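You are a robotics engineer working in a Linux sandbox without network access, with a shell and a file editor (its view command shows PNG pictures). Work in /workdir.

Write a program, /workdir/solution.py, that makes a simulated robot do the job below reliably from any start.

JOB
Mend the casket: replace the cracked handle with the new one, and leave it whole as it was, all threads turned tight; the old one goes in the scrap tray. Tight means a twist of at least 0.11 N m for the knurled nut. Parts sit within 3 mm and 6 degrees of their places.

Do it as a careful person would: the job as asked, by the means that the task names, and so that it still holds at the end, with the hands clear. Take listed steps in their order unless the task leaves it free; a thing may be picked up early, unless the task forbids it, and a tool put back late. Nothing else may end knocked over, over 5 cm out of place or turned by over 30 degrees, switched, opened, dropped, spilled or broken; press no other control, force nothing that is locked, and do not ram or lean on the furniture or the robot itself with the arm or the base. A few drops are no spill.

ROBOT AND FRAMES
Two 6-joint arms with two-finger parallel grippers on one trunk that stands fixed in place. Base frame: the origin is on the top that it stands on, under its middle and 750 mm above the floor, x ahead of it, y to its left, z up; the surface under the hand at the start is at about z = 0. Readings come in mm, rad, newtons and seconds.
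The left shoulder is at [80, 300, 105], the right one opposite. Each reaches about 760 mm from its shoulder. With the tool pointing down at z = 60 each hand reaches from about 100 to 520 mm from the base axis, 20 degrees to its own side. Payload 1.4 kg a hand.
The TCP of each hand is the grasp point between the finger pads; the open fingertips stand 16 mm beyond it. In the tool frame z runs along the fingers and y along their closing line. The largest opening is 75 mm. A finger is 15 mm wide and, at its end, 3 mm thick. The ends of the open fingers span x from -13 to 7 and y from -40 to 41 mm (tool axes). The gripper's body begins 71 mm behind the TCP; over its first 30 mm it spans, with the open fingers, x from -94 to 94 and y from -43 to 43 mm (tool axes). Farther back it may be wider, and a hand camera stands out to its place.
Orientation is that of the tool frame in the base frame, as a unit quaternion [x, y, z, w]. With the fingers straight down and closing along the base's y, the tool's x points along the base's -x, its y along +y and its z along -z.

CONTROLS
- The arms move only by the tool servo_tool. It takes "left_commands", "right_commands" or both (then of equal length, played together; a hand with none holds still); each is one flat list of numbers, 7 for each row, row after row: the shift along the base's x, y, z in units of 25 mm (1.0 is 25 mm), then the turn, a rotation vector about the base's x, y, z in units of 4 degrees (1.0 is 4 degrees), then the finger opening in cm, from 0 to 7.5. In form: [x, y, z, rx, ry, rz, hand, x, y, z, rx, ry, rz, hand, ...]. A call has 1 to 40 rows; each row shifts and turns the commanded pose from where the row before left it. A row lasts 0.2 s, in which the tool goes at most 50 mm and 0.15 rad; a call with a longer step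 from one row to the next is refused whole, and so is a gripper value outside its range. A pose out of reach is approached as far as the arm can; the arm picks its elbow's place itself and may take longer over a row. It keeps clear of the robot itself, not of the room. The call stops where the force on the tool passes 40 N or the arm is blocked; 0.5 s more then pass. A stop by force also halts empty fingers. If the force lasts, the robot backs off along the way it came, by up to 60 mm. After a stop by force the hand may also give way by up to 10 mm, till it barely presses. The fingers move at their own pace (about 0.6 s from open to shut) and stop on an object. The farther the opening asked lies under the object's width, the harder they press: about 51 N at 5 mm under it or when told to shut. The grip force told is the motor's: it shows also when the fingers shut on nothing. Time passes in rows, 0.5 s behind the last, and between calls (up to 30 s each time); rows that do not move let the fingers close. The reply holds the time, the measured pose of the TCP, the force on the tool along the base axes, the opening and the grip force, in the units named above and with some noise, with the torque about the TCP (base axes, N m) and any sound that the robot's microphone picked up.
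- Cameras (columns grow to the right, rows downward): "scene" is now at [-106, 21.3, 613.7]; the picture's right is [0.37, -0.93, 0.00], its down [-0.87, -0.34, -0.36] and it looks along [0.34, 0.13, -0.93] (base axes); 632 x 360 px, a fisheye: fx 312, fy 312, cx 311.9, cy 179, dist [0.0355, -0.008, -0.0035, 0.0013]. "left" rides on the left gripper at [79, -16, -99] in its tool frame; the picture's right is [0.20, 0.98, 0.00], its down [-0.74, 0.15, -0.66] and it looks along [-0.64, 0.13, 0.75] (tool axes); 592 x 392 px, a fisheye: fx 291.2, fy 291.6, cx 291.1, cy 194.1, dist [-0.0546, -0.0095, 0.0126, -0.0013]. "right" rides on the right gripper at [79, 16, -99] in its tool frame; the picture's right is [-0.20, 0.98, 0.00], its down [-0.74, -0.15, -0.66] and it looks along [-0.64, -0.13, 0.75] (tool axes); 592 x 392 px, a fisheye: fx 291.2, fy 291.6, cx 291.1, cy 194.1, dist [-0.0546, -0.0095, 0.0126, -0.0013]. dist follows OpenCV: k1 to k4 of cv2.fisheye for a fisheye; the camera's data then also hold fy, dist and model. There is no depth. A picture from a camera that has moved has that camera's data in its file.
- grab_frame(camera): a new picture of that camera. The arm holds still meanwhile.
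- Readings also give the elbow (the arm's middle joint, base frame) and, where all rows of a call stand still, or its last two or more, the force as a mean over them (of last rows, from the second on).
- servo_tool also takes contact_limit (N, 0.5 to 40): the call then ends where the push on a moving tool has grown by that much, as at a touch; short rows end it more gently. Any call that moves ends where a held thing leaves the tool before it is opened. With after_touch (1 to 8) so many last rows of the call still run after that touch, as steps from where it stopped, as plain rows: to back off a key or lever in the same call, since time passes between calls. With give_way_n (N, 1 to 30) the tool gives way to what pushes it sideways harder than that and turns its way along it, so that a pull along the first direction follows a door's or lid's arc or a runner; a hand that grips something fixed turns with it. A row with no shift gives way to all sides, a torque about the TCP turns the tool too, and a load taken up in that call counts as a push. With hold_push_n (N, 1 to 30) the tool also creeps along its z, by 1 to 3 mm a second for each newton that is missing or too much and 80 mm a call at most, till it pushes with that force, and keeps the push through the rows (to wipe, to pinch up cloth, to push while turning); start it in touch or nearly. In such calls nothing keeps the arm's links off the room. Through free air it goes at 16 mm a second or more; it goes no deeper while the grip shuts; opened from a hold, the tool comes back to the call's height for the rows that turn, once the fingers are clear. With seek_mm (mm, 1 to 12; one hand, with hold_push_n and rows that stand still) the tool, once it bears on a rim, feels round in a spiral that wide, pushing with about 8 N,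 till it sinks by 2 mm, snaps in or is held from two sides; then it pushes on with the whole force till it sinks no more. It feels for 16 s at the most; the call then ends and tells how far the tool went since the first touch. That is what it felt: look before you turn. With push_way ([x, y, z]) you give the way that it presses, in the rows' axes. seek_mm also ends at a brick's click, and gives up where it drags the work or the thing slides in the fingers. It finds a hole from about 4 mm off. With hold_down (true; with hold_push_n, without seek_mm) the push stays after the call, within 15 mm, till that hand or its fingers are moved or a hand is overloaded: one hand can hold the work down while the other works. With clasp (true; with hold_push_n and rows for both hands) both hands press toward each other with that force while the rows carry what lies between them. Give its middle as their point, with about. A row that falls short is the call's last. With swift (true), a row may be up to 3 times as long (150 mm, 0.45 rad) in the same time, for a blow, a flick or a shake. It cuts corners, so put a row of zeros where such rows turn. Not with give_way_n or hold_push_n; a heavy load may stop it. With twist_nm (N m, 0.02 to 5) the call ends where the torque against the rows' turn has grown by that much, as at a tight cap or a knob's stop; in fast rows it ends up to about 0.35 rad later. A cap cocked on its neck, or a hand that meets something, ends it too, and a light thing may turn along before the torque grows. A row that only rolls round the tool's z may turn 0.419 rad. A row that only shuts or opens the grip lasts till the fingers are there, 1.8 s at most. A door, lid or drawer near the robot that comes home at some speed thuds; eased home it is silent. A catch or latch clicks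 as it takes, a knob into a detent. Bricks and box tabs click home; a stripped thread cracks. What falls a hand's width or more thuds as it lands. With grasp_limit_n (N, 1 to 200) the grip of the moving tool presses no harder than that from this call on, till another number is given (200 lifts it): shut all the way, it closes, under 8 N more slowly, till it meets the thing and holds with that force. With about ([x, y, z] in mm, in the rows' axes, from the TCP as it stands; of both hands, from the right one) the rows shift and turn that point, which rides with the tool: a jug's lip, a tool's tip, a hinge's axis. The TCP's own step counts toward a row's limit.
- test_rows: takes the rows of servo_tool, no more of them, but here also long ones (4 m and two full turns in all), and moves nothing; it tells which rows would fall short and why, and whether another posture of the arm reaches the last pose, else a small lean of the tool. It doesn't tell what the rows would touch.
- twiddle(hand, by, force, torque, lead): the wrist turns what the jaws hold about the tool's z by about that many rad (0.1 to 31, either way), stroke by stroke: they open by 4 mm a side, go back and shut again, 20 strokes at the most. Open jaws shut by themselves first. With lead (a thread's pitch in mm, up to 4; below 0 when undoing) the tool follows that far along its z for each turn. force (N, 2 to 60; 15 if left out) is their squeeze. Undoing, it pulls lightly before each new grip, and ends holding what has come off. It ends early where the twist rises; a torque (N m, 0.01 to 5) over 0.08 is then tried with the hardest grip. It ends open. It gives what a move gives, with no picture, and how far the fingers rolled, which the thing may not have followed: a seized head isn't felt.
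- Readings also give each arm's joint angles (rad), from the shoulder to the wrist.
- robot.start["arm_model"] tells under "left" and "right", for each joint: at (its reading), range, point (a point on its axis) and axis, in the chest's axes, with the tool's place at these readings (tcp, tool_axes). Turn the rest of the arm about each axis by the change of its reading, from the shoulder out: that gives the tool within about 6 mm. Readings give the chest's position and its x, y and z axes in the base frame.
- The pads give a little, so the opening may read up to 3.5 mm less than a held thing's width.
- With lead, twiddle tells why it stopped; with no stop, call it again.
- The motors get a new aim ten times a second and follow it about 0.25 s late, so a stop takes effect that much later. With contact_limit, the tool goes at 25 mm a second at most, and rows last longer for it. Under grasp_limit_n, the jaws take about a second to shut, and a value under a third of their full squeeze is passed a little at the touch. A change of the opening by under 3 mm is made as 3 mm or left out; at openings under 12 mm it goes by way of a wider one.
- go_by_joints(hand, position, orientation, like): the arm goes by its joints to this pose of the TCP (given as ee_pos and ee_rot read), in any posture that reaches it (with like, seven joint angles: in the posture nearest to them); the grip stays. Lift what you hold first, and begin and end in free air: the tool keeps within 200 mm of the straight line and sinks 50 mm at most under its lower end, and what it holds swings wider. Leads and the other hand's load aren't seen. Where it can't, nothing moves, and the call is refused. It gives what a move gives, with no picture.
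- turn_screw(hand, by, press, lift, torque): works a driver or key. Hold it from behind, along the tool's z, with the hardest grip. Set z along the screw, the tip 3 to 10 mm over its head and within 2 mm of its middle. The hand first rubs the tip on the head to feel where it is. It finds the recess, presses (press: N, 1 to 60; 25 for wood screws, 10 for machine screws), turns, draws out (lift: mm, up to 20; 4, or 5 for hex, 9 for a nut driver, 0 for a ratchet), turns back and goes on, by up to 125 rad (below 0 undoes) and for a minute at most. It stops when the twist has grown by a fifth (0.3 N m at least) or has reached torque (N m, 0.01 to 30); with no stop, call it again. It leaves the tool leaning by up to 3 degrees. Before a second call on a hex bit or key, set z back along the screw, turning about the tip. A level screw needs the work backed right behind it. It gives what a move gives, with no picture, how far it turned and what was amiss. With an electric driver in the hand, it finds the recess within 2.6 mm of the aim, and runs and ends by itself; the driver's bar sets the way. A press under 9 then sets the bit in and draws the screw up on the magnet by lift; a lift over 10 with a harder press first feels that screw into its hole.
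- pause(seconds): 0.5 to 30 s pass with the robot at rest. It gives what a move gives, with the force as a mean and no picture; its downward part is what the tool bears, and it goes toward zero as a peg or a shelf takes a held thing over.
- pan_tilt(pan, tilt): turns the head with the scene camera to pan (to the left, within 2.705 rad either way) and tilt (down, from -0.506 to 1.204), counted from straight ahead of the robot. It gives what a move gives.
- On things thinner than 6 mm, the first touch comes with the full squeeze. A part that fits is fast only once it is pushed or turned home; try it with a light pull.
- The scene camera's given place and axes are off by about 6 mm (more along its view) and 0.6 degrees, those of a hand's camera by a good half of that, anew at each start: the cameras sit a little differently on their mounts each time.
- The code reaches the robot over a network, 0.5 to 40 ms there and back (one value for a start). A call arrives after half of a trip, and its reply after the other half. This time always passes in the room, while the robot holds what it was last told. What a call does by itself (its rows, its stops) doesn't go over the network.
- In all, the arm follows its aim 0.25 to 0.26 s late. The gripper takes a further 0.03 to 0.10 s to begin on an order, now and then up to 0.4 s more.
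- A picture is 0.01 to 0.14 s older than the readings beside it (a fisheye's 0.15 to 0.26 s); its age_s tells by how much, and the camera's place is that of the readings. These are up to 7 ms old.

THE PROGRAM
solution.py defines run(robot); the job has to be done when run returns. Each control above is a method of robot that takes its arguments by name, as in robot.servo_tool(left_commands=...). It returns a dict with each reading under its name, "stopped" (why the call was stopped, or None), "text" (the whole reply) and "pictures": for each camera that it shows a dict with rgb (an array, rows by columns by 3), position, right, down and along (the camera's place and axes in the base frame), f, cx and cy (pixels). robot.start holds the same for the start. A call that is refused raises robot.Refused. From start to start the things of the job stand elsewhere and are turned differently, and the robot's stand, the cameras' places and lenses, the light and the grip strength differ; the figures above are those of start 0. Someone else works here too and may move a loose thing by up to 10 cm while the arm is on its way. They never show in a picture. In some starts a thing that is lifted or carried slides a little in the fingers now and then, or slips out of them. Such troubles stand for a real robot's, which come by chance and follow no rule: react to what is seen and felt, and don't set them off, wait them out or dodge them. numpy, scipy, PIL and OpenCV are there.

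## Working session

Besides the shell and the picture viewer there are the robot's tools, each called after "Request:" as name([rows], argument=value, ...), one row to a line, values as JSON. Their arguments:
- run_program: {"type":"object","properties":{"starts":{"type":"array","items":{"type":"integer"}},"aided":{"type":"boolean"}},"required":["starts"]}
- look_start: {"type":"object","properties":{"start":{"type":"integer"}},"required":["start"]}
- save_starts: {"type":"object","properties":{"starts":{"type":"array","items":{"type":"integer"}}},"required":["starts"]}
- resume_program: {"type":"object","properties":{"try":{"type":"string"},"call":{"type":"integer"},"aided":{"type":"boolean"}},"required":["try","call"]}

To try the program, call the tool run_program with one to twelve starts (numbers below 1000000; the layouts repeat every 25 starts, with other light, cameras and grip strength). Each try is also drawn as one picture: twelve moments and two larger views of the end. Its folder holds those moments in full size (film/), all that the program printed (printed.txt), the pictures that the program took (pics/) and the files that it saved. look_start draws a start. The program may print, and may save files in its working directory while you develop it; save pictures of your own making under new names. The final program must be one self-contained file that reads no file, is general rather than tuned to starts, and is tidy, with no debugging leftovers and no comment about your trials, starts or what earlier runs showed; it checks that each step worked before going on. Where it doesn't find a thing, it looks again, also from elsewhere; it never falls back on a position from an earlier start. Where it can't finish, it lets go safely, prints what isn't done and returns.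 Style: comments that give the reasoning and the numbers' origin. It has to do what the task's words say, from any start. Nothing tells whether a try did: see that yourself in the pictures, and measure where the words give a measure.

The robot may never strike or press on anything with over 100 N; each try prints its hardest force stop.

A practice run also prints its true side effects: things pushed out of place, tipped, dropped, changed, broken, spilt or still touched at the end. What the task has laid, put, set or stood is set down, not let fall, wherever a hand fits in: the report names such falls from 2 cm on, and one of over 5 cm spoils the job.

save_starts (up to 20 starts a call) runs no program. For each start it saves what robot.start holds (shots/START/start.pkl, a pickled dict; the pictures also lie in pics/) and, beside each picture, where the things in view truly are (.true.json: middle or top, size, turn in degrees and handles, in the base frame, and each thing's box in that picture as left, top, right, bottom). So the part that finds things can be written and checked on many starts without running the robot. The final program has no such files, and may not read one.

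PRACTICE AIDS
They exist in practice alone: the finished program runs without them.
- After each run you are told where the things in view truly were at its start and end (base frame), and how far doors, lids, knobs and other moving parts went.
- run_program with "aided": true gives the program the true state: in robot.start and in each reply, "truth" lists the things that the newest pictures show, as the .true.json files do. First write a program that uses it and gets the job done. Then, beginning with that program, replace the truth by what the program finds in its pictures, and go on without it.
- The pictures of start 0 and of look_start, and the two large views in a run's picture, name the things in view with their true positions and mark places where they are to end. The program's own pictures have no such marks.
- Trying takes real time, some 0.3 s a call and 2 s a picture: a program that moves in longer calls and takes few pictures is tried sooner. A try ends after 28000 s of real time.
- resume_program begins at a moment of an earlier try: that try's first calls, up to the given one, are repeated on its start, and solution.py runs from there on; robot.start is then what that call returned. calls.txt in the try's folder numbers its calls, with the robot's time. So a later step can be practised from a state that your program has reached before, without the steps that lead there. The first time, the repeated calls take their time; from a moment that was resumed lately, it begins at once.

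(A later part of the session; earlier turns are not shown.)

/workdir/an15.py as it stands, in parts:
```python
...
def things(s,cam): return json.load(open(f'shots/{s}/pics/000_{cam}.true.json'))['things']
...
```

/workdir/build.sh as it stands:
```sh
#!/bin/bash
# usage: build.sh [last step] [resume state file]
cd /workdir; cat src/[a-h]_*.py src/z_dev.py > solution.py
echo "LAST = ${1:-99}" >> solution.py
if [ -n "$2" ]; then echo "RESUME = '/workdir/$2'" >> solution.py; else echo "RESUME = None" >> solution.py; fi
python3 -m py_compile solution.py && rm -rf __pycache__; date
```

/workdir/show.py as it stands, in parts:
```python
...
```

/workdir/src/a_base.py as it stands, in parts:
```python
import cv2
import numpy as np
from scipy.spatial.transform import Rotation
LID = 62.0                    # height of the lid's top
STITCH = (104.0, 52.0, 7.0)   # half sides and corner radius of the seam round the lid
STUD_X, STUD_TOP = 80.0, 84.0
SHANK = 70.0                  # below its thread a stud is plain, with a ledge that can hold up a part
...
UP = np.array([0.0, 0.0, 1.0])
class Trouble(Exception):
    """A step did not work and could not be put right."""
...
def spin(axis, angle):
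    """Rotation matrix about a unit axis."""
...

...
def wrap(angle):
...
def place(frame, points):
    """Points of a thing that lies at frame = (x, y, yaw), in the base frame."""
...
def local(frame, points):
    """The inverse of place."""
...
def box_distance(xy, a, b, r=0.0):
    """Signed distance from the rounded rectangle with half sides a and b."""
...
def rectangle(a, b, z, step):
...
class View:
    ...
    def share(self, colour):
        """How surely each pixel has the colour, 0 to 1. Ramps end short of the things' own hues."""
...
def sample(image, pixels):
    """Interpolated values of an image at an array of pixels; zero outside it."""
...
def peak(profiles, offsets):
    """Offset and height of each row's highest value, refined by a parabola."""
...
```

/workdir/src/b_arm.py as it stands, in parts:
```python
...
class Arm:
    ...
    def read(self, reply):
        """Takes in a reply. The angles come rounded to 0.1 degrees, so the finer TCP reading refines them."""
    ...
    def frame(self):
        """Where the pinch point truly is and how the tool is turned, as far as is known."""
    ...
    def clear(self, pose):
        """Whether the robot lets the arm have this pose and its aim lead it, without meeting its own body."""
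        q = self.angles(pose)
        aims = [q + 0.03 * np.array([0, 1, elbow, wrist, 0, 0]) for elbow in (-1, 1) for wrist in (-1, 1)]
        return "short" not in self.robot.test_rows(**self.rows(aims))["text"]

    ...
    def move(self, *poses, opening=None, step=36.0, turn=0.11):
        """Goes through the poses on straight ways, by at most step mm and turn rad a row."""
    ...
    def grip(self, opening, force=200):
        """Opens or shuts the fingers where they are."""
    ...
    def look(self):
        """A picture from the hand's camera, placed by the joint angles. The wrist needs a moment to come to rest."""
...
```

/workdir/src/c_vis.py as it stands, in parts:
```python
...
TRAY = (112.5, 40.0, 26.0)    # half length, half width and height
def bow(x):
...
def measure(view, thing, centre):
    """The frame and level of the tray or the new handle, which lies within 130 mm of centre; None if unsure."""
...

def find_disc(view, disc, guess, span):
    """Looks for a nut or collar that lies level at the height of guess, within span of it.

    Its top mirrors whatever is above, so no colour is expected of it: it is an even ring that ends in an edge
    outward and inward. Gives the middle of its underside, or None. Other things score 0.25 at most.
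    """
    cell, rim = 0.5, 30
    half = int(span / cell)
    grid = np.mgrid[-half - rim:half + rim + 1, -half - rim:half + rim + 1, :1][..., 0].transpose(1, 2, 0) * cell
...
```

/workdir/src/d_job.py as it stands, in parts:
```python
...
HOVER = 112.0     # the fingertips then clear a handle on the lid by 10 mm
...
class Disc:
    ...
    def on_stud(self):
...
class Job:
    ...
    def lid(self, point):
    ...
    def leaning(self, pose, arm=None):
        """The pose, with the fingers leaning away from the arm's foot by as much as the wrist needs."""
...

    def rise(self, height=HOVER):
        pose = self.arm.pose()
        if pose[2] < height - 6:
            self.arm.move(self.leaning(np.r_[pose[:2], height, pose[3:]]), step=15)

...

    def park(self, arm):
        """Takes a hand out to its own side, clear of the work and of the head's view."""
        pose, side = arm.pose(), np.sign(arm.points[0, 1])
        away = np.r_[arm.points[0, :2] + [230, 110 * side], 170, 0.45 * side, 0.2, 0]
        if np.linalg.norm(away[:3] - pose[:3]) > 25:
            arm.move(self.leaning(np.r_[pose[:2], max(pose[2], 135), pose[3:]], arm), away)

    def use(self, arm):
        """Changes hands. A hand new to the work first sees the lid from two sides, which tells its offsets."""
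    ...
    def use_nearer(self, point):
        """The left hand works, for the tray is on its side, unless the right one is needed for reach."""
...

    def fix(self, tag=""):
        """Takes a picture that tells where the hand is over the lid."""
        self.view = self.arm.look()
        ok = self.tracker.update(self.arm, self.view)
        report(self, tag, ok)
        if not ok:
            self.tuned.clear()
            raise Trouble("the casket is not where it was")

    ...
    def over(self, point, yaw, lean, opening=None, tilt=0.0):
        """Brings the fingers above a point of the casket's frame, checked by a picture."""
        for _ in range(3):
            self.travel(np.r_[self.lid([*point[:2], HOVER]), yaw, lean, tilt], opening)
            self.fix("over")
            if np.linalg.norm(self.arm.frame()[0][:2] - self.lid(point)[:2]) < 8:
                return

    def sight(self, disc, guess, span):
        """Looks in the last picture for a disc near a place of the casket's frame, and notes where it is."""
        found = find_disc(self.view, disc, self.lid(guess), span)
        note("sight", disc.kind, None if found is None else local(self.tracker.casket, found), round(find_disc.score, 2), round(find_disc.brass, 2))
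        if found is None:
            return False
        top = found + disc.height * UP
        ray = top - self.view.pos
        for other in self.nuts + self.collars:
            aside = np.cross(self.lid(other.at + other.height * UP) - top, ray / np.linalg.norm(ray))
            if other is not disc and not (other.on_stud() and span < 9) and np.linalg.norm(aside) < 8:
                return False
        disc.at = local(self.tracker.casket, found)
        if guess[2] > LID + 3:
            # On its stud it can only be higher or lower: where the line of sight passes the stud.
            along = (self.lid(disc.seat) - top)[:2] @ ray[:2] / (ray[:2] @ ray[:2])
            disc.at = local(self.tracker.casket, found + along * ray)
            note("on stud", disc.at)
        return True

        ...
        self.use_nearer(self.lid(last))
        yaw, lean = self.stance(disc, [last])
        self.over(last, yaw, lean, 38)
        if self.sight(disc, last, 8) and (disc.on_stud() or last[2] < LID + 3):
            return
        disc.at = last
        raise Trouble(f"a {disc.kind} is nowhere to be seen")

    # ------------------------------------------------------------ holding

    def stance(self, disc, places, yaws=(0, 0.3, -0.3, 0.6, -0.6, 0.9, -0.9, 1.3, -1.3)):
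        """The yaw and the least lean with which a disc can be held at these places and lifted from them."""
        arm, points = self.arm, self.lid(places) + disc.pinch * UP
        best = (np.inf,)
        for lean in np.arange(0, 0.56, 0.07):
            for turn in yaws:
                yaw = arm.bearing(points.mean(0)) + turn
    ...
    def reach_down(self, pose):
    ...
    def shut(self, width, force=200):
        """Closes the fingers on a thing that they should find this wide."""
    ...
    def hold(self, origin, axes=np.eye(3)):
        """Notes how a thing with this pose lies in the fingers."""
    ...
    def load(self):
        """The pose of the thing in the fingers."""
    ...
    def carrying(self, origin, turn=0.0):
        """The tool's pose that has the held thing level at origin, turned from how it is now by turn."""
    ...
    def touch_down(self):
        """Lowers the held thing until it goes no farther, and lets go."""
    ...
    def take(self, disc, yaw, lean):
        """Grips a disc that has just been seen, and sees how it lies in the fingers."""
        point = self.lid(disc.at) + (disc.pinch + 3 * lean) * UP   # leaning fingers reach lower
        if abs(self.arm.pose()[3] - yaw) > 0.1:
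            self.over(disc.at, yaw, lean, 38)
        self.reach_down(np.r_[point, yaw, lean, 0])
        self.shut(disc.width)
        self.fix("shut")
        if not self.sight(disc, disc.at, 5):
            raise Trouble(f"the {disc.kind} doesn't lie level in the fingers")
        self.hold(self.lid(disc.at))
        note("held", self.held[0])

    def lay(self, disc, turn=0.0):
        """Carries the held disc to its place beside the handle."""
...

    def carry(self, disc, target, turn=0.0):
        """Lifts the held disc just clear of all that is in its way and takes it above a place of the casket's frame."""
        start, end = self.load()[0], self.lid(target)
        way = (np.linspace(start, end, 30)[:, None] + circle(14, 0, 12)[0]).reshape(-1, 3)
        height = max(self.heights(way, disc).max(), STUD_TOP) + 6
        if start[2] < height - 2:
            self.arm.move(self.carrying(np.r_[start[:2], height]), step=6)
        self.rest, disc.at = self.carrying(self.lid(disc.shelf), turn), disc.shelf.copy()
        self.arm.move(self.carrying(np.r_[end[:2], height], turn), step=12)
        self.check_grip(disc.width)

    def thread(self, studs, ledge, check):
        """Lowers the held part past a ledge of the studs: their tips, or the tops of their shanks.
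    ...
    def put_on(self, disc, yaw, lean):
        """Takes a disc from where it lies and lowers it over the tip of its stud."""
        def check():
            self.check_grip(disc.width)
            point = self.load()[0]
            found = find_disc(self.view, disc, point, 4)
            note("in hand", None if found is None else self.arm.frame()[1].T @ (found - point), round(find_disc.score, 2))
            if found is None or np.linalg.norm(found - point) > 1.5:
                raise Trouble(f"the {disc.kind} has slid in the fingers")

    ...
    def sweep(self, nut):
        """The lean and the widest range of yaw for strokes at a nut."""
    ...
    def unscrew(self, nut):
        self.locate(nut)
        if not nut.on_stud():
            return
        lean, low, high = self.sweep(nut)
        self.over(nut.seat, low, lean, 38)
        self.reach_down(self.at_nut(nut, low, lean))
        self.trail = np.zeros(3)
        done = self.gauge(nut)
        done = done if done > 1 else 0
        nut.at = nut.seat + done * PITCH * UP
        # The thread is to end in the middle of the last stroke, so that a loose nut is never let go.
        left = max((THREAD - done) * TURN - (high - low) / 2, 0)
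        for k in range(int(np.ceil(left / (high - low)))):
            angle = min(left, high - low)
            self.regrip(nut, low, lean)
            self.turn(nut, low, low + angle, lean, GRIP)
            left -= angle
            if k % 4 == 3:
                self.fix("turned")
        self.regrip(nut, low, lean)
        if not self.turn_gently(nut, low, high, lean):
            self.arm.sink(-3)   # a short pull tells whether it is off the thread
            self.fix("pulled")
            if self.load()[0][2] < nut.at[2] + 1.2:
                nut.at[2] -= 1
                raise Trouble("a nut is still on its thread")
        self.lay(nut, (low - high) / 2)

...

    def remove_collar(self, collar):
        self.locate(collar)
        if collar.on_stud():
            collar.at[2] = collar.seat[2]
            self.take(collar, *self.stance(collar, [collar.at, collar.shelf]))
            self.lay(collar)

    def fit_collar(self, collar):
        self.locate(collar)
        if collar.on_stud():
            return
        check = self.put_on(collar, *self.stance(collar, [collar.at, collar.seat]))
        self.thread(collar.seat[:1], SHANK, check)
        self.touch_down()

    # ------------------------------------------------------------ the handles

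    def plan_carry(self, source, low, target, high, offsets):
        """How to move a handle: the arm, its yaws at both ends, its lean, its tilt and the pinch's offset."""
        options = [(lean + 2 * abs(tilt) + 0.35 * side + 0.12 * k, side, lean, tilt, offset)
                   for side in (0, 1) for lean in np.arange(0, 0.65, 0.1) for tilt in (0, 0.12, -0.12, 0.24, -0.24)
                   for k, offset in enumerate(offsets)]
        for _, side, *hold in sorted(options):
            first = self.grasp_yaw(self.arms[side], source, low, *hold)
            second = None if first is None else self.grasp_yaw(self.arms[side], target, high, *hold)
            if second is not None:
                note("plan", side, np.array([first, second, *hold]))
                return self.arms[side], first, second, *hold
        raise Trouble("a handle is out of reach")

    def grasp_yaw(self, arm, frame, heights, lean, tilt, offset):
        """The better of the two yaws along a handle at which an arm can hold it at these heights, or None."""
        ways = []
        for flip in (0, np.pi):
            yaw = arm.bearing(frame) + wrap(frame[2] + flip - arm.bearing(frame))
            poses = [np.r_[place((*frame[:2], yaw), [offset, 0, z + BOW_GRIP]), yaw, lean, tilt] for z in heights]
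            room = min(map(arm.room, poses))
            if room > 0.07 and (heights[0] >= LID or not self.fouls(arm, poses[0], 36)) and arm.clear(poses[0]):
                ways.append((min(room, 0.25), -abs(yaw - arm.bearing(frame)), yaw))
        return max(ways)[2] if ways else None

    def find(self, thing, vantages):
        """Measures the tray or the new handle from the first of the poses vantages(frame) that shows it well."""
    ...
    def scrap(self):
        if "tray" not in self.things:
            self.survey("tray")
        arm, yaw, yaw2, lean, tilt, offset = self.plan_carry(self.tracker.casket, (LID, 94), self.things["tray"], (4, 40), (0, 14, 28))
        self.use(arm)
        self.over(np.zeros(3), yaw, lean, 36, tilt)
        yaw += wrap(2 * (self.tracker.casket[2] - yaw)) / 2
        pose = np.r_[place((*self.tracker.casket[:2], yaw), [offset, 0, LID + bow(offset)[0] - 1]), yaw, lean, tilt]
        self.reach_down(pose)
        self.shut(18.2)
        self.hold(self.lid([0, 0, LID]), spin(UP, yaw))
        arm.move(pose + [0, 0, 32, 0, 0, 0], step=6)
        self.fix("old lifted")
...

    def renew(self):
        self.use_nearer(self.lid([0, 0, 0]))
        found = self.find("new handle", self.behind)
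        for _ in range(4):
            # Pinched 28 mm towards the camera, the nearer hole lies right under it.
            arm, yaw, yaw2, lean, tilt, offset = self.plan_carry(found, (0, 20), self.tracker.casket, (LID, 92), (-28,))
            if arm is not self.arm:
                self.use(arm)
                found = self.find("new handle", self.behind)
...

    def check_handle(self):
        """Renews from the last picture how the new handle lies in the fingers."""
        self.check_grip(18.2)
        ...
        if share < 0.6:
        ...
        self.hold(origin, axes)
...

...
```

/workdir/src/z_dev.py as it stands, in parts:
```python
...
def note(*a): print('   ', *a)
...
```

```bash
cd /workdir && python3 - <<'E'
def sub(path, old, new):
    t=open(path).read(); assert t.count(old)==1, (path, old, t.count(old)); open(path,'w').write(t.replace(old,new))
def between(path,a,b,new):
    t=open(path).read(); i=t.index(a); j=t.index(b,i) if b else len(t); open(path,'w').write(t[:i]+new+t[j:])
b,c,d='src/b_arm.py','src/c_vis.py','src/d_job.py'
sub(b,'q + 0.03 * np.array([0, 1, elbow','q + 0.045 * np.array([0, 1, elbow')
between(c,'def find_disc(',None,'''def find_discs(view, disc, guess, span, need=0.27):
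    """Looks for nuts or for collars that lie level at the height of guess, within span of it.

    Their tops mirror whatever is above, so brass or not is all that is asked of their colour: they are even rings
    that end in an edge outward and inward. From close by they score over 0.35 and other things under 0.25.
    Gives the middles of their undersides, the best first.
    """
    cell, rim = 0.5, 30
    half = int(span / cell)
    grid = np.mgrid[-half - rim:half + rim + 1, -half - rim:half + rim + 1, :1][..., 0].transpose(1, 2, 0) * cell
    pixels = view.pixels(grid + guess + disc.height * UP)
    colours = cv2.GaussianBlur(np.log(sample(view.rgb, pixels) + 20), (0, 0), 0.6)
    clear, brass = sample(view.clear, pixels), sample(view.share("brass"), pixels)

    def at(image, radius, angle):
        i, j = (rim + round(radius * f(angle) / cell) for f in (np.cos, np.sin))
        return image[i:i + 2 * half + 1, j:j + 2 * half + 1]

    def differ(a, b):
        return np.tanh(np.linalg.norm(a - b, axis=2) / 0.3)

    score, angles = 0, (np.arange(32) + 0.5) * np.pi / 16
    for radius, outward in ((disc.face, 0.75), (disc.bore, -0.75)):
        for angle in angles:
            beyond, edge, within = (at(colours, radius + k * outward, angle) for k in (1, -1, -3))
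            score += at(clear, radius + outward, angle) * (differ(beyond, edge) - differ(edge, within)) / 64
    suits = (np.mean([at(brass, 8, angle) for angle in angles], 0) > 0.5) == (disc.kind == "nut")
    tops = suits & (score > need) & (score == cv2.dilate(score, np.ones((41, 41))))
    find_discs.score = np.sort(score[tops])[::-1][:5] if tops.any() else score.max()
    steps, places = np.arange(-1, 2) * cell, []
    for i, j in sorted(np.argwhere(tops[1:-1, 1:-1]) + 1, key=lambda ij: -score[tuple(ij)]):
        fine = peak(np.array([score[i - 1:i + 2, j], score[i, j - 1:j + 2]]), steps)[0]
        places.append(guess + np.r_[(np.array([i, j]) - half) * cell + fine, 0])
    return places
''')
between(d,'    def rise(self','    def park(self','''    def aloft(self, pose, height):
        """The pose raised to a height; within 165 mm of the arm's foot the wrist would have no room up there."""
        foot = self.arm.points[0, :2]
        radius = np.linalg.norm(pose[:2] - foot)
        return self.leaning(np.r_[foot + (pose[:2] - foot) * max(165 / radius, 1), height, pose[3:]])

    def rise(self, height=HOVER):
        pose = self.arm.pose()
        if pose[2] < height - 6:
            self.arm.move(self.leaning(pose + [0, 0, min(height - pose[2], 30), 0, 0, 0]), self.aloft(pose, height), step=15)

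    def travel(self, pose, opening=None, height=HOVER):
        """Goes up, across and down to a pose."""
        self.rise(height)
        above = [self.aloft(pose, height)] if pose[2] < height - 6 else []
        self.arm.move(*above, self.leaning(pose), opening=opening)

''')
sub(d,'''    def fix(self, tag=""):
        """Takes a picture that tells where the hand is over the lid."""
''','''    def fix(self, tag="", needed=True):
        """Takes a picture that tells where the hand is over the lid; beside the casket it may not show the lid."""
''')
sub(d,'        if not ok:\n','        if needed and not ok:\n')
sub(d,'self.fix("over")','self.fix("over", box_distance(point, *STITCH) < 10)')
between(d,'    def sight(self','    # ------------------------------------------------------------ holding','''    def sightings(self, disc, guess, span, need=0.27):
        """The places near a guess at which the last picture shows a disc's like, but for those of the others."""
        def towards(place, height):
            ray = self.lid(place) + height * UP - self.view.pos
            return ray / np.linalg.norm(ray)

        others = [towards(other.at, other.height) for other in self.nuts + self.collars
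                  if other is not disc and other.kind == disc.kind]
        places = [local(self.tracker.casket, point) for point in find_discs(self.view, disc, self.lid(guess), span, need)]
        note("sight", disc.kind, np.array(places[:4]).ravel(), find_discs.score)
        return [at for at in places if all(np.linalg.norm(towards(at, disc.height) - other) > 0.04 for other in others)]

    def sight(self, disc, guess, span):
        """Looks in the last picture for a disc near a place of the casket's frame, and notes where it is."""
        for at in self.sightings(disc, guess, span):
            if guess[2] > LID + 3:
                # On its stud it can only be higher or lower: where the line of sight passes the stud.
                ray = at + disc.height * UP - local(self.tracker.casket, self.view.pos)
                at = at + ray * ((disc.seat - at)[:2] @ ray[:2]) / (ray[:2] @ ray[:2])
                note("on stud", at)
                if np.linalg.norm(at[:2] - disc.seat[:2]) > 2.5 or at[2] < disc.seat[2] - 3:
                    continue
            disc.at = at
            return True
        return False

    def guesses(self, disc):
        """Where a disc may be: where it was last, on its stud, and where pictures from all round show its like."""
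        yield disc.at.copy()
        yield disc.seat + 4 * UP
        centre = self.lid([0, 0, 150])
        bearing = self.arm.bearing(centre)
        for ahead, aside, turn in ((-40, 0, 0), (20, 90, -0.6), (20, -90, 0.6), (90, 0, 0), (-100, 0, 0.5)):
            try:
                self.travel(np.r_[place((*centre[:2], bearing), [ahead, aside, 150]), bearing + turn, 0, 0], 75)
            except Trouble:
                continue
            self.fix("search", False)
            on_lid = [at for at in self.sightings(disc, LID * UP, 115, 0.2) if box_distance(at, *STITCH) < 6]
            beside = [at for at in self.sightings(disc, 0 * UP, 230, 0.2) if 18 < box_distance(at, *STITCH) < 140]
            yield from on_lid[:2] + beside[:2]

    def locate(self, disc):
        """Finds a disc, and leaves the hand above it."""
        self.use_nearer(self.lid([0, 0, 0]))
        for guess in self.guesses(disc):
            if np.linalg.norm(self.lid(guess)[:2] - self.arm.points[0, :2]) < 540:
                self.over(guess, *self.stance(disc, [guess]), 38)
                if self.sight(disc, guess, 9):
                    return
        raise Trouble(f"a {disc.kind} is nowhere to be seen")

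''')
sub(d,'''        self.fix("shut")
''','''        self.fix("shut", disc.at[2] > LID - 3)
''')
sub(d,'''            found = find_disc(self.view, disc, point, 4)
            note("in hand", None if found is None else self.arm.frame()[1].T @ (found - point), round(find_disc.score, 2))
            if found is None or np.linalg.norm(found - point) > 1.5:
''','''            found = find_discs(self.view, disc, point, 4)
            note("in hand", found and self.arm.frame()[1].T @ (found[0] - point), find_discs.score)
            if not found or np.linalg.norm(found[0] - point) > 1.5:
''')
sub(d,'''    def carry(self, disc, target''','''    def shelve(self, disc):
        """Brings a loose disc that has just been found to its place beside the handle, unless it lies there."""
        if np.linalg.norm(disc.at - disc.shelf) > 9:
            self.take(disc, *self.stance(disc, [disc.at, disc.shelf]))
            self.lay(disc)
            return True
        return False

    def carry(self, disc, target''')
sub(d,'''        if not nut.on_stud():
            return
        lean, low''','''        if not nut.on_stud():
            self.shelve(nut)
            return
        lean, low''')
sub(d,'''        self.locate(nut)
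        lean, low, high = self.sweep(nut)
        self.trail''','''        self.locate(nut)
        if not nut.on_stud() and self.shelve(nut):
            self.locate(nut)
        lean, low, high = self.sweep(nut)
        self.trail''')
between(d,'    def remove_collar(','    # ------------------------------------------------------------ the handles','''    def remove_collar(self, collar):
        self.locate(collar)
        if collar.on_stud() and collar.at[2] < SHANK + 3:   # a picture doesn't tell its seat from the ledge
            collar.at[2] = collar.seat[2] + 1
        self.shelve(collar)

    def fit_collar(self, collar):
        self.locate(collar)
        if self.shelve(collar):   # found on its stud, it may hang on the ledge; so it starts from the lid again
            self.locate(collar)
        check = self.put_on(collar, *self.stance(collar, [collar.at, collar.seat]))
        self.thread(collar.seat[:1], SHANK, check)
        self.touch_down()

''')
between(d,'    def plan_carry(','    def grasp_yaw(','''    def plan_carry(self, source, low, target, high, offsets, tilts=(0, 0.12, -0.12, 0.24, -0.24)):
        """How to move a handle: the arm, its yaws at both ends, its lean, its tilt and the pinch's offset; or None."""
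        options = [(lean + 2 * abs(tilt) + 0.35 * side + 0.12 * k, side, lean, tilt, offset)
                   for side in (0, 1) for lean in np.arange(0, 0.45, 0.1) for tilt in tilts for k, offset in enumerate(offsets)]
        for _, side, *hold in sorted(options):
            first = self.grasp_yaw(self.arms[side], source, low, *hold)
            second = None if first is None else self.grasp_yaw(self.arms[side], target, high, *hold)
            if second is not None:
                note("plan", side, np.array([first, second, *hold]))
                return self.arms[side], first, second, *hold
        return None

    def plan_renewal(self, found):
        """A plan that takes the new handle to the studs. Where no one grip can do that, a plan that draws it to
        a free place on the bench first, and that place."""
        # Pinched 28 mm towards the camera, the nearer hole lies right under it.
        plan = self.plan_carry(found, (0, 20), self.tracker.casket, (LID, 92), (-28,))
        if plan is not None:
            return plan, None
        left = self.arms[0]
        way = left.bearing(found) + np.pi * (np.linalg.norm(found[:2] - left.points[0, :2]) > 280)
        for distance, turn in itertools.product((80, 50), (0, 0.5, -0.5, 1, -1)):
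            relay = np.r_[place((*found[:2], way + turn), [distance, 0, 0])[:2], found[2]]
            edge = place(relay, rectangle(94, 12, 0, 12)[0])
            if min(box_distance(local(self.tracker.casket, edge), 112, 60).min(),
                   box_distance(local(self.things["tray"], edge), *TRAY[:2]).min()) > 15:
                plan = self.plan_carry(found, (0, 8), relay, (0, 8), (0, -28, 28), np.arange(-0.4, 0.41, 0.1))
                if plan is not None:
                    return plan, relay
        raise Trouble("the new handle is out of reach")

''')
sub(d,'''        arm, yaw, yaw2, lean, tilt, offset = self.plan_carry(self.tracker.casket, (LID, 94), self.things["tray"], (4, 40), (0, 14, 28))
''','''        plan = self.plan_carry(self.tracker.casket, (LID, 94), self.things["tray"], (4, 40), (0, 14, 28))
        if plan is None:
            raise Trouble("the tray is out of reach")
        arm, yaw, yaw2, lean, tilt, offset = plan
''')
between(d,'    def renew(self','    def check_handle(','''    def take_new(self):
        """Grips the new handle. Gives the turn that lines it up with the studs, or None if it was only moved."""
        found = self.find("new handle", self.behind)
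        for _ in range(4):
            (arm, yaw, yaw2, lean, tilt, offset), relay = self.plan_renewal(found)
            if arm is not self.arm:
                self.use(arm)
                found = self.find("new handle", self.behind)
                continue
            # A last look from just above it, for it may have been moved meanwhile.
            self.travel(np.r_[place((*found[:2], yaw), [offset, 0, found[3] + 58]), yaw, lean, tilt], 60, 125)
            before, found = found, measure(arm.look(), "new handle", found)
            if found is None:
                found = self.find("new handle", self.behind)
            elif np.linalg.norm(found[:2] - before[:2]) < 15 and abs(wrap(2 * (found[2] - yaw))) < 0.3:
                break
            self.things["new handle"] = found[:3]
        else:
            raise Trouble("the new handle keeps moving")
        yaw += wrap(2 * (found[2] - yaw)) / 2
        arm.grip(40)
        self.reach_down(np.r_[place((*found[:2], yaw), [offset, 0, found[3] + bow(offset)[0]]), yaw, lean, tilt])
        self.hold(np.r_[found[:2], found[3]], spin(UP, yaw))
        self.shut(18.2)
        self.view = arm.look()
        self.check_handle()
        if relay is None:
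            return yaw2 - yaw
        arm.move(self.carrying(self.load()[0] + 6 * UP), self.carrying(np.r_[relay[:2], found[3] + 5]), step=8)
        self.things["new handle"] = relay
        self.touch_down()
        return None

    def renew(self):
        self.use_nearer(self.lid([0, 0, 0]))
        for _ in range(3):
            turn = self.take_new()
            if turn is not None:
                break
        else:
            raise Trouble("the new handle stays out of reach")
        arm, pose = self.arm, self.arm.pose()
        self.rest = self.carrying(self.load()[0])
        lifted = self.aloft(pose, 122)
        lifted[2] += 120 * np.linalg.norm(lifted[4:] - pose[4:])   # leaning farther dips one end
        arm.move(self.leaning(pose + [0, 0, 25, 0, 0, 0]), step=10)
        arm.move(self.leaning(lifted), self.carrying(self.lid([0, 0, 95]), turn))
        self.fix("handle over")
        self.check_handle()
        for ledge in (STUD_TOP, SHANK):
            self.thread(np.array([-STUD_X, STUD_X]), ledge, self.check_handle)
            self.rest = None
        arm.move(self.carrying(self.lid([0, 0, LID + 1])), step=3)
        self.touch_down()
        self.rise()
        self.fix("handle left")

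''')
sub('src/a_base.py','import cv2\n','import itertools\n\nimport cv2\n')
E
./build.sh; grep -n "find_disc\b" src/*.py
```

```text
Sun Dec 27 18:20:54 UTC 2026
```

Request:
run_program(starts=[3,7,9,10,20,21,23,41], aided=true)

```text
start 3: the program ran to its end; ended at 858 s after 540 calls; force stops 0; side effects: none; picture: runs/020_start3/film.png
truly, at the start (base frame, mm): green casket middle [164.0, 38.0, 42.0], turned -115.0 degrees; new handle middle [381.0, 48.0, 18.0], turned 144.0 degrees; knurled nut middle [199.0, 110.0, 81.0], turned -115.0 degrees; knurled nut middle [132.0, -35.0, 81.0], turned -115.0 degrees; cracked handle middle [166.0, 37.0, 79.0], turned -115.0 degrees; scrap tray top [245.0, 267.0, 4.0], turned -90.0 degrees; leather rosette middle [417.0, -255.0, 27.0], turned -90.0 degrees; corner guard middle [352.0, -288.0, 21.0], turned 180.0 degrees; peg board middle [357.0, -255.0, 15.0], turned -90.0 degrees; corner guard middle [352.0, -222.0, 21.0], turned 90.0 degrees; corner guard middle [292.0, -288.0, 21.0], turned 180.0 degrees; beeswax stick middle [370.0, 420.0, 28.0], turned -82.0 degrees; corner guard middle [292.0, -222.0, 21.0], turned 90.0 degrees; scrap tray middle [245.0, 267.0, 13.0], turned -90.0 degrees; black spindle nut middle [290.0, 410.0, 8.0], turned -90.0 degrees; red box bag middle [395.0, -480.0, 56.0], turned -90.0 degrees
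truly, at the end (base frame, mm): green casket middle [166.0, 35.0, 42.0], turned -115.0 degrees; new handle middle [167.0, 35.0, 79.0], turned 65.0 degrees; handle collar middle [201.0, 108.0, 71.0], turned -115.0 degrees; handle collar middle [134.0, -37.0, 71.0], turned -118.0 degrees; knurled nut middle [201.0, 108.0, 81.0], turned -140.0 degrees; knurled nut middle [134.0, -38.0, 81.0], turned -138.0 degrees; cracked handle middle [238.0, 269.0, 22.0], turned 1.0 degrees; scrap tray top [245.0, 267.0, 4.0], turned -90.0 degrees; beeswax stick middle [370.0, 420.0, 28.0], turned -82.0 degrees; black spindle nut middle [290.0, 410.0, 8.0], turned -90.0 degrees; red box bag middle [395.0, -480.0, 56.0], turned -90.0 degrees; felt buff middle [310.0, 490.0, 9.0], turned -90.0 degrees; brass spacer middle [215.0, 415.0, 6.0], turned -90.0 degrees; corner guard middle [292.0, -288.0, 21.0], turned 180.0 degrees; grooved burnisher middle [220.0, 495.0, 16.0], turned -90.0 degrees; corner guard middle [352.0, -288.0, 21.0], turned 180.0 degrees
== step 11 done at call 540
real 534 cpu 20 calls 541

start 7: the program ran to its end; ended at 503 s after 6047 calls; force stops 0; side effects: none; picture: runs/020_start7/film.png
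truly, at the start (base frame, mm): green casket middle [332.0, 116.0, 42.0], turned -84.0 degrees; new handle middle [154.0, 261.0, 18.0], turned -100.0 degrees; handle collar middle [325.0, 196.0, 71.0], turned -84.0 degrees; knurled nut middle [325.0, 196.0, 81.0], turned -84.0 degrees; knurled nut middle [342.0, 36.0, 81.0], turned -84.0 degrees; cracked handle middle [333.0, 116.0, 79.0], turned -84.0 degrees; scrap tray top [245.0, 417.0, 4.0], turned -90.0 degrees; red box bag middle [395.0, -330.0, 56.0], turned -90.0 degrees; corner guard middle [352.0, -138.0, 21.0], turned 180.0 degrees; leaflet middle [576.0, 199.0, 133.0], turned -79.0 degrees; corner guard middle [292.0, -138.0, 21.0], turned 180.0 degrees; leather rosette middle [417.0, -105.0, 27.0], turned -90.0 degrees; scrap tray middle [245.0, 417.0, 13.0], turned -90.0 degrees; peg board middle [357.0, -105.0, 15.0], turned -90.0 degrees; leaflet middle [639.0, -330.0, 133.0], turned -90.0 degrees; corner guard middle [352.0, -72.0, 21.0], turned 90.0 degrees
truly, at the end (base frame, mm): green casket middle [331.0, 116.0, 42.0], turned -84.0 degrees; new handle middle [154.0, 261.0, 18.0], turned -100.0 degrees; handle collar middle [291.0, 161.0, 66.0], turned -83.0 degrees; handle collar middle [302.0, 64.0, 66.0], turned -83.0 degrees; knurled nut middle [366.0, 171.0, 69.0], turned -89.0 degrees; knurled nut middle [377.0, 71.0, 69.0], turned -100.0 degrees; cracked handle middle [242.0, 418.0, 22.0], turned 1.0 degrees; scrap tray top [245.0, 417.0, 4.0], turned -90.0 degrees; red box bag middle [395.0, -330.0, 56.0], turned -90.0 degrees; scrap tray middle [245.0, 417.0, 13.0], turned -90.0 degrees; corner guard middle [292.0, -138.0, 21.0], turned 180.0 degrees; corner guard middle [352.0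, -138.0, 21.0], turned 180.0 degrees; masking frame middle [355.0, -700.0, 16.0], turned 0.0 degrees; brass spacer middle [215.0, 565.0, 6.0], turned -90.0 degrees; frame rest middle [355.0, -700.0, 6.0], turned 0.0 degrees; black spindle nut middle [290.0, 560.0, 8.0], turned -90.0 degrees
Trouble: the new handle is out of reach
Trouble in letting go: 8.790000000000001 is not a number from 0 to 7.5
Trouble: the new handle is out of reach
Trouble in letting go: 8.790000000000001 is not a number from 0 to 7.5
Trouble: the new handle is out of reach
Trouble in letting go: 8.790000000000001 is not a number from 0 to 7.5
FAILED 6 fitting the new handle
FAILED 6 fitting the new handle
real 1104 cpu 164 calls 6045

start 9: the program ran to its end; ended at 882 s after 562 calls; force stops 0; side effects: none; picture: runs/020_start9/film.png
truly, at the start (base frame, mm): green casket middle [357.0, 20.0, 42.0], turned -91.0 degrees; new handle middle [169.0, 99.0, 18.0], turned 137.0 degrees; handle collar middle [360.0, 100.0, 71.0], turned -91.0 degrees; handle collar middle [357.0, -60.0, 71.0], turned -91.0 degrees; knurled nut middle [360.0, 100.0, 81.0], turned -91.0 degrees; knurled nut middle [357.0, -60.0, 81.0], turned -91.0 degrees; cracked handle middle [359.0, 20.0, 79.0], turned -91.0 degrees; scrap tray top [245.0, 317.0, 4.0], turned -90.0 degrees; corner guard middle [352.0, -238.0, 21.0], turned 180.0 degrees; leather rosette middle [417.0, -205.0, 27.0], turned -90.0 degrees; red box bag middle [395.0, -430.0, 56.0], turned -90.0 degrees; peg board middle [357.0, -205.0, 15.0], turned -90.0 degrees; corner guard middle [292.0, -238.0, 21.0], turned 180.0 degrees; corner guard middle [352.0, -172.0, 21.0], turned 90.0 degrees; scrap tray middle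 [245.0, 317.0, 13.0], turned -90.0 degrees; corner guard middle [292.0, -172.0, 21.0], turned 90.0 degrees
truly, at the end (base frame, mm): green casket middle [351.0, 28.0, 42.0], turned -96.0 degrees; new handle middle [353.0, 27.0, 79.0], turned 84.0 degrees; handle collar middle [360.0, 106.0, 71.0], turned -94.0 degrees; handle collar middle [345.0, -52.0, 71.0], turned -96.0 degrees; knurled nut middle [361.0, 107.0, 81.0], turned -124.0 degrees; knurled nut middle [345.0, -52.0, 81.0], turned -133.0 degrees; cracked handle middle [241.0, 318.0, 22.0], turned 1.0 degrees; scrap tray top [245.0, 317.0, 4.0], turned -90.0 degrees; red box bag middle [395.0, -430.0, 56.0], turned -90.0 degrees; black spindle nut middle [290.0, 460.0, 8.0], turned -90.0 degrees; beeswax stick middle [370.0, 470.0, 28.0], turned -82.0 degrees; scrap tray middle [245.0, 317.0, 13.0], turned -90.0 degrees; felt buff middle [310.0, 540.0, 9.0], turned -90.0 degrees; corner guard middle [292.0, -238.0, 21.0], turned 180.0 degrees; orange guide nut middle [390.0, 545.0, 8.0], turned -90.0 degrees; corner guard middle [352.0, -238.0, 21.0], turned 180.0 degrees
== step 11 done at call 562
real 569 cpu 22 calls 563

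start 10: the program ran to its end; ended at 847 s after 535 calls; force stops 0; side effects: none; picture: runs/020_start10/film.png
truly, at the start (base frame, mm): green casket middle [281.0, 152.0, 42.0], turned -94.0 degrees; new handle middle [421.0, 140.0, 18.0], turned 91.0 degrees; handle collar middle [288.0, 232.0, 71.0], turned -94.0 degrees; knurled nut middle [288.0, 232.0, 81.0], turned -94.0 degrees; knurled nut middle [277.0, 73.0, 81.0], turned -94.0 degrees; cracked handle middle [283.0, 152.0, 79.0], turned -94.0 degrees; scrap tray top [245.0, 367.0, 4.0], turned -90.0 degrees; red box bag middle [395.0, -380.0, 56.0], turned -90.0 degrees; corner guard middle [352.0, -188.0, 21.0], turned 180.0 degrees; leather rosette middle [417.0, -155.0, 27.0], turned -90.0 degrees; corner guard middle [292.0, -188.0, 21.0], turned 180.0 degrees; peg board middle [357.0, -155.0, 15.0], turned -90.0 degrees; leaflet middle [563.0, 189.0, 133.0], turned -92.0 degrees; scrap tray middle [245.0, 367.0, 13.0], turned -90.0 degrees; corner guard middle [352.0, -122.0, 21.0], turned 90.0 degrees; corner guard middle [292.0, -122.0, 21.0], turned 90.0 degrees
truly, at the end (base frame, mm): green casket middle [281.0, 152.0, 42.0], turned -94.0 degrees; new handle middle [283.0, 151.0, 79.0], turned 87.0 degrees; handle collar middle [287.0, 231.0, 71.0], turned -93.0 degrees; handle collar middle [278.0, 72.0, 71.0], turned -95.0 degrees; knurled nut middle [288.0, 231.0, 81.0], turned -144.0 degrees; knurled nut middle [278.0, 72.0, 81.0], turned -140.0 degrees; cracked handle middle [245.0, 369.0, 22.0], turned 1.0 degrees; scrap tray top [245.0, 367.0, 4.0], turned -90.0 degrees; red box bag middle [395.0, -380.0, 56.0], turned -90.0 degrees; scrap tray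 middle [245.0, 367.0, 13.0], turned -90.0 degrees; black spindle nut middle [290.0, 510.0, 8.0], turned -90.0 degrees; beeswax stick middle [370.0, 520.0, 28.0], turned -82.0 degrees; felt buff middle [310.0, 590.0, 9.0], turned -90.0 degrees; corner guard middle [292.0, -188.0, 21.0], turned 180.0 degrees; orange guide nut middle [390.0, 595.0, 8.0], turned -90.0 degrees; corner guard middle [352.0, -188.0, 21.0], turned 180.0 degrees
== step 11 done at call 535
real 532 cpu 20 calls 536

start 20: the program ran to its end; ended at 375 s after 213 calls; force stops 0; side effects: none; picture: runs/020_start20/film.png
truly, at the start (base frame, mm): green casket middle [231.0, 79.0, 42.0], turned -88.0 degrees; new handle middle [367.0, -116.0, 18.0], turned -13.0 degrees; knurled nut middle [229.0, 159.0, 81.0], turned -88.0 degrees; knurled nut middle [235.0, -1.0, 81.0], turned -88.0 degrees; cracked handle middle [232.0, 79.0, 79.0], turned -88.0 degrees; scrap tray top [245.0, 267.0, 4.0], turned -90.0 degrees; leather rosette middle [417.0, -255.0, 27.0], turned -90.0 degrees; corner guard middle [352.0, -288.0, 21.0], turned 180.0 degrees; peg board middle [357.0, -255.0, 15.0], turned -90.0 degrees; corner guard middle [352.0, -222.0, 21.0], turned 90.0 degrees; corner guard middle [292.0, -288.0, 21.0], turned 180.0 degrees; beeswax stick middle [370.0, 420.0, 28.0], turned -82.0 degrees; corner guard middle [292.0, -222.0, 21.0], turned 90.0 degrees; scrap tray middle [245.0, 267.0, 13.0], turned -90.0 degrees; black spindle nut middle [290.0, 410.0, 8.0], turned -90.0 degrees; red box bag middle [395.0, -480.0, 56.0], turned -90.0 degrees
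truly, at the end (base frame, mm): green casket middle [231.0, 80.0, 42.0], turned -88.0 degrees; new handle middle [367.0, -116.0, 18.0], turned -13.0 degrees; handle collar middle [229.0, 160.0, 71.0], turned -88.0 degrees; handle collar middle [235.0, 1.0, 71.0], turned -88.0 degrees; knurled nut middle [229.0, 160.0, 87.0], turned 8.0 degrees; knurled nut middle [272.0, 30.0, 69.0], turned -140.0 degrees; cracked handle middle [232.0, 80.0, 80.0], turned -88.0 degrees; scrap tray top [245.0, 267.0, 4.0], turned -90.0 degrees; scrap tray middle [245.0, 267.0, 13.0], turned -90.0 degrees; red box bag middle [395.0, -480.0, 56.0], turned -90.0 degrees; corner guard middle [292.0, -288.0, 21.0], turned 180.0 degrees; corner guard middle [352.0, -288.0, 21.0], turned 180.0 degrees; corner guard middle [292.0, -222.0, 21.0], turned 90.0 degrees; peg board middle [357.0, -255.0, 15.0], turned -90.0 degrees; corner guard middle [352.0, -222.0, 21.0], turned 90.0 degrees; leather rosette middle [417.0, -255.0, 27.0], turned -90.0 degrees
Trouble: a nut is still on its thread
Trouble: a nut is still on its thread
Trouble: a nut is still on its thread
Trouble: a nut is still on its thread
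FAILED 2 unscrewing a nut
FAILED 2 unscrewing a nut
real 260 cpu 10 calls 214

start 21: the program ran to its end; ended at 1036 s after 684 calls; force stops 0; side effects: none; picture: runs/020_start21/film.png
truly, at the start (base frame, mm): green casket middle [353.0, 72.0, 42.0], turned -90.0 degrees; new handle middle [295.0, -134.0, 18.0], turned 10.0 degrees; handle collar middle [355.0, 152.0, 71.0], turned -90.0 degrees; knurled nut middle [355.0, 152.0, 81.0], turned -90.0 degrees; knurled nut middle [355.0, -8.0, 81.0], turned -90.0 degrees; cracked handle middle [355.0, 72.0, 79.0], turned -90.0 degrees; scrap tray top [245.0, 267.0, 4.0], turned -90.0 degrees; leather rosette middle [417.0, -255.0, 27.0], turned -90.0 degrees; corner guard middle [352.0, -288.0, 21.0], turned 180.0 degrees; peg board middle [357.0, -255.0, 15.0], turned -90.0 degrees; corner guard middle [352.0, -222.0, 21.0], turned 90.0 degrees; corner guard middle [292.0, -288.0, 21.0], turned 180.0 degrees; beeswax stick middle [370.0, 420.0, 28.0], turned -82.0 degrees; corner guard middle [292.0, -222.0, 21.0], turned 90.0 degrees; scrap tray middle [245.0, 267.0, 13.0], turned -90.0 degrees; black spindle nut middle [290.0, 410.0, 8.0], turned -90.0 degrees
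truly, at the end (base frame, mm): green casket middle [345.0, 75.0, 42.0], turned -95.0 degrees; new handle middle [346.0, 75.0, 79.0], turned 85.0 degrees; handle collar middle [352.0, 155.0, 71.0], turned -95.0 degrees; handle collar middle [339.0, -4.0, 71.0], turned -95.0 degrees; knurled nut middle [352.0, 155.0, 81.0], turned -136.0 degrees; knurled nut middle [340.0, -4.0, 81.0], turned -120.0 degrees; cracked handle middle [243.0, 267.0, 22.0], turned 0.0 degrees; scrap tray top [245.0, 267.0, 4.0], turned -90.0 degrees; black spindle nut middle [290.0, 410.0, 8.0], turned -90.0 degrees; beeswax stick middle [370.0, 420.0, 28.0], turned -82.0 degrees; red box bag middle [395.0, -480.0, 56.0], turned -90.0 degrees; brass spacer middle [215.0, 415.0, 6.0], turned -90.0 degrees; felt buff middle [310.0, 490.0, 9.0], turned -90.0 degrees; corner guard middle [292.0, -288.0, 21.0], turned 180.0 degrees; grooved burnisher middle [220.0, 495.0, 16.0], turned -90.0 degrees; corner guard middle [352.0, -288.0, 21.0], turned 180.0 degrees
== step 11 done at call 684
real 641 cpu 24 calls 685

start 23: the program ran to its end; ended at 1171 s after 812 calls; force stops 0; side effects: none; picture: runs/020_start23/film.png
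truly, at the start (base frame, mm): green casket middle [326.0, 136.0, 42.0], turned -113.0 degrees; new handle middle [210.0, -65.0, 18.0], turned 170.0 degrees; handle collar middle [359.0, 209.0, 71.0], turned -113.0 degrees; knurled nut middle [359.0, 209.0, 81.0], turned -113.0 degrees; knurled nut middle [297.0, 62.0, 81.0], turned -113.0 degrees; cracked handle middle [328.0, 135.0, 79.0], turned -113.0 degrees; scrap tray top [158.0, 107.0, 4.0], turned 0.0 degrees; leather rosette middle [367.0, -255.0, 27.0], turned -90.0 degrees; corner guard middle [302.0, -288.0, 21.0], turned 180.0 degrees; peg board middle [307.0, -255.0, 15.0], turned -90.0 degrees; corner guard middle [302.0, -222.0, 21.0], turned 90.0 degrees; beeswax stick middle [320.0, 420.0, 28.0], turned -82.0 degrees; corner guard middle [242.0, -288.0, 21.0], turned 180.0 degrees; corner guard middle [242.0, -222.0, 21.0], turned 90.0 degrees; red box bag middle [345.0, -480.0, 56.0], turned -90.0 degrees; black spindle nut middle [240.0, 410.0, 8.0], turned -90.0 degrees
truly, at the end (base frame, mm): green casket middle [326.0, 137.0, 42.0], turned -112.0 degrees; new handle middle [174.0, -75.0, 18.0], turned 172.0 degrees; handle collar middle [382.0, 168.0, 66.0], turned -113.0 degrees; handle collar middle [344.0, 75.0, 66.0], turned -113.0 degrees; knurled nut middle [311.0, 199.0, 69.0], turned -128.0 degrees; knurled nut middle [274.0, 107.0, 69.0], turned -146.0 degrees; cracked handle middle [159.0, 109.0, 22.0], turned -90.0 degrees; scrap tray top [158.0, 107.0, 4.0], turned 0.0 degrees; red box bag middle [345.0, -480.0, 56.0], turned -90.0 degrees; corner guard middle [302.0, -288.0, 21.0], turned 180.0 degrees; corner guard middle [242.0, -288.0, 21.0], turned 180.0 degrees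; corner guard middle [242.0, -222.0, 21.0], turned 90.0 degrees; scrap tray middle [158.0, 107.0, 13.0], turned 0.0 degrees; leather rosette middle [367.0, -255.0, 27.0], turned -90.0 degrees; peg board middle [307.0, -255.0, 15.0], turned -90.0 degrees; corner guard middle [302.0, -222.0, 21.0], turned 90.0 degrees
Trouble: the left arm was stopped: out of reach
Trouble: the new handle has slid in the fingers
Trouble: the new handle has slid in the fingers
FAILED 6 fitting the new handle
FAILED 6 fitting the new handle
real 653 cpu 28 calls 813

start 41: the program ran to its end; ended at 843 s after 542 calls; force stops 0; side effects: none; picture: runs/020_start41/film.png
truly, at the start (base frame, mm): green casket middle [373.0, 259.0, 42.0], turned -106.0 degrees; new handle middle [208.0, 19.0, 18.0], turned 19.0 degrees; handle collar middle [396.0, 336.0, 71.0], turned -106.0 degrees; handle collar middle [352.0, 182.0, 71.0], turned -106.0 degrees; knurled nut middle [396.0, 336.0, 81.0], turned -106.0 degrees; knurled nut middle [352.0, 182.0, 81.0], turned -106.0 degrees; cracked handle middle [374.0, 259.0, 79.0], turned -106.0 degrees; scrap tray top [200.0, 207.0, 4.0], turned -169.0 degrees; red box bag middle [395.0, -330.0, 56.0], turned -90.0 degrees; corner guard middle [352.0, -138.0, 21.0], turned 180.0 degrees; leaflet middle [592.0, 202.0, 133.0], turned -92.0 degrees; corner guard middle [292.0, -138.0, 21.0], turned 180.0 degrees; leather rosette middle [417.0, -105.0, 27.0], turned -90.0 degrees; peg board middle [357.0, -105.0, 15.0], turned -90.0 degrees; leaflet middle [639.0, -330.0, 133.0], turned -90.0 degrees; scrap tray middle [200.0, 207.0, 13.0], turned -169.0 degrees
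truly, at the end (base frame, mm): green casket middle [372.0, 261.0, 42.0], turned -106.0 degrees; new handle middle [374.0, 262.0, 79.0], turned 74.0 degrees; handle collar middle [395.0, 338.0, 71.0], turned -105.0 degrees; handle collar middle [352.0, 184.0, 71.0], turned -105.0 degrees; knurled nut middle [395.0, 338.0, 81.0], turned -150.0 degrees; knurled nut middle [352.0, 184.0, 81.0], turned -165.0 degrees; cracked handle middle [201.0, 209.0, 22.0], turned 100.0 degrees; scrap tray top [200.0, 207.0, 4.0], turned -169.0 degrees; red box bag middle [395.0, -330.0, 56.0], turned -90.0 degrees; black spindle nut middle [290.0, 560.0, 8.0], turned -90.0 degrees; beeswax stick middle [370.0, 570.0, 28.0], turned -82.0 degrees; scrap tray middle [200.0, 207.0, 13.0], turned -169.0 degrees; felt buff middle [310.0, 640.0, 9.0], turned -90.0 degrees; steel collar middle [145.0, 590.0, 5.0], turned -90.0 degrees; corner guard middle [292.0, -138.0, 21.0], turned 180.0 degrees; orange guide nut middle [390.0, 645.0, 8.0], turned -90.0 degrees
== step 11 done at call 542
real 532 cpu 19 calls 543
```

```bash
cd /workdir && python3 show.py 020_start20 2 2 'gently|pulled|sink|Trouble|gripped|on stud|gauge' | sed -e 's/c[0-9,]* [-0-9.]* 0 col[^ ]* [^ ]* [^ ]*//' -e 's/lag/l/; s/band/b/' | cut -c1-150 | head -34; echo; python3 show.py 020_start23 6 6 'Trouble|plan|measure|in hand|handle over' | cut -c1-150 | head -24
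```

```text
 on stud [-79.81 -0.08 74.77]
 sink -3.2 -4.2 l 17 b 21
115 t194 gauge (644 14 1 5) [-80.2 0.9 85.1] w 36.5 F [1. -2.9 0.5] Mz 0.0  nut[-80 1 81]-88/0
 on stud [-79.96 0.04 74.83]
 sink -2.7 -4.1 l 16 b 21
 sink 1.3 1.0 l 9 b 7
145 t282 gripped (620 16 2 5) [-81.5 2.3 89.1] w 24.0 F [2.3 -2. 1.2] Mz 0.08  nut[-80 2 87]151/0
148 t289 gently (535 15 2 5) [-78.2 -1.2 89.5] w 24.0 F [2.7 -2.3 2.9] Mz -0.07  nut[-81 2 87]-3/0
 sink -3 -0.3 l 32 b 17
151 t291 pulled (554 18 1 5) [-78.2 -1.1 89.7] w 24.0 F [1.5 -0.9 -1.6] Mz -0.03  nut[-81 2 88]-3/0
Trouble: a nut is still on its thread
 sink 3 0.7 l 13 b 7
 sink 3 0.8 l 15 b 7
 sink 3 0.9 l 20 b 7
 on stud [-80.12 0.06 80.68]
166 t310 gauge (651 14 1 5) [-79.1 -0.8 90.5] w 37.4 F [1.6 0.3 2.2] Mz -0.03  nut[-80 2 87]-3/0
 on stud [-80.05 -0.06 80.31]
172 t320 gripped (648 11 1 5) [-79.2 -1. 87.1] w 23.5 F [2.1 -1.8 3.4] Mz 0.04  nut[-80 1 87]142/0
175 t326 gently (548 13 2 5) [-81.3 0.5 87.2] w 23.5 F [3.3 -3.5 2.7] Mz -0.07  nut[-81 2 87]-11/0
 sink -3 -0.2 l 30 b 14
178 t329 pulled (570 19 2 5) [-81.2 0.6 87.4] w 23.5 F [1.7 0.5 -2.3] Mz -0.05  nut[-81 2 88]-11/0
Trouble: a nut is still on its thread
 sink 3 0.8 l 13 b 7
 sink 3 0.8 l 11 b 7
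 sink 3 0.8 l 17 b 7
 sink 3 0.8 l 16 b 7
 on stud [-80.1 0.05 81. ]
194 t349 gauge (637 14 1 5) [-78.7 0.2 89.4] w 38.4 F [0.5 0.2 2.6] Mz -0.02  nut[-80 2 87]-11/0
 on stud [-79.89 0.12 80.23]
200 t359 gripped (627 8 0 5) [-79.6 -1.1 87.8] w 24.0 F [2.7 -2.2 1.8] Mz 0.05  nut[-80 0 87]161/0
203 t366 gently (560 21 2 5) [-81.1 0.9 88.1] w 24.0 F [2.3 -2.9 2.3] Mz -0.07  nut[-80 1 88]8/0
 sink -3 -0.3 l 30 b 14
206 t368 pulled (558 15 1 5) [-81.2 0.8 88.1] w 24.0 F [1.4 -1. -2.5] Mz -0.01  nut[-80 1 88]8/0
Trouble: a nut is still on its thread

 measure new handle 0.99 0.88 [247.09 -63.57 2.98 2.54]
 plan 0 [-0.16 1.2 0. 0. -28. ]
 measure new handle 0.97 0.92 [245.85 -66.34 2.99 1.37]
 in hand [-27.25 -0.38 24.58] [1.03 0.33 0.01] 0.95
230 t363 handle over (485 10 2 4) [-26.3 -0.5 117.7] w 17.9 F [0.4 -1.2 2.1] Mz -0.08 c326,136,42 -112.0 0 new[2 -1 111]-113/1
 in hand [-26.84 -0.5 23.79] [1.1 0.64 -0.02] 0.78
 in hand [-26.93 -0.5 23.88] [1.39 0.66 -0.03] 0.81
 in hand [-26.89 -0.52 23.79] [1.09 0.56 0.02] 0.83
 in hand [-26.83 -0.51 23.67] [1.02 0.64 -0. ] 0.84
 in hand [-26.84 -0.5 23.72] [1.13 0.62 -0.01] 0.82
 in hand [-26.92 -0.53 23.82] [1.04 0.58 0.04] 0.8
 in hand [-26.79 -0.45 23.9 ] [1.18 0.85 -0.06] 0.75
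 in hand [-27.55 -0.44 23.4 ] [1.28 -0.68 -0.05] 0.76
 in hand [-27.54 -0.51 23.3 ] [1.38 -0.75 0.01] 0.72
 in hand [-27.57 -0.44 23.36] [0.8 -0.88 -0.01] 0.77
 in hand [-27.53 -0.47 23.28] [1.02 -0.84 -0.03] 0.79
 in hand [-27.59 -0.45 23.29] [0.9 -0.77 -0.02] 0.76
 in hand [-27.49 -0.53 23.22] [1.32 -0.7 0.01] 0.77
 in hand [-27.53 -0.43 23.25] [1.11 -0.66 -0.07] 0.76
 in hand [-28.58 -0.48 22.3 ] [1.27 -2.97 -0. ] 0.77
 in hand [-28.62 -0.46 22.45] [1.27 -2.92 -0.02] 0.76
 in hand [-28.64 -0.45 22.43] [0.92 -3.1 0.01] 0.77
 in hand [-28.65 -0.47 22.45] [1.21 -3.04 0.01] 0.76
 in hand [-28.62 -0.47 22.45] [1.19 -3.03 0.02] 0.75
```

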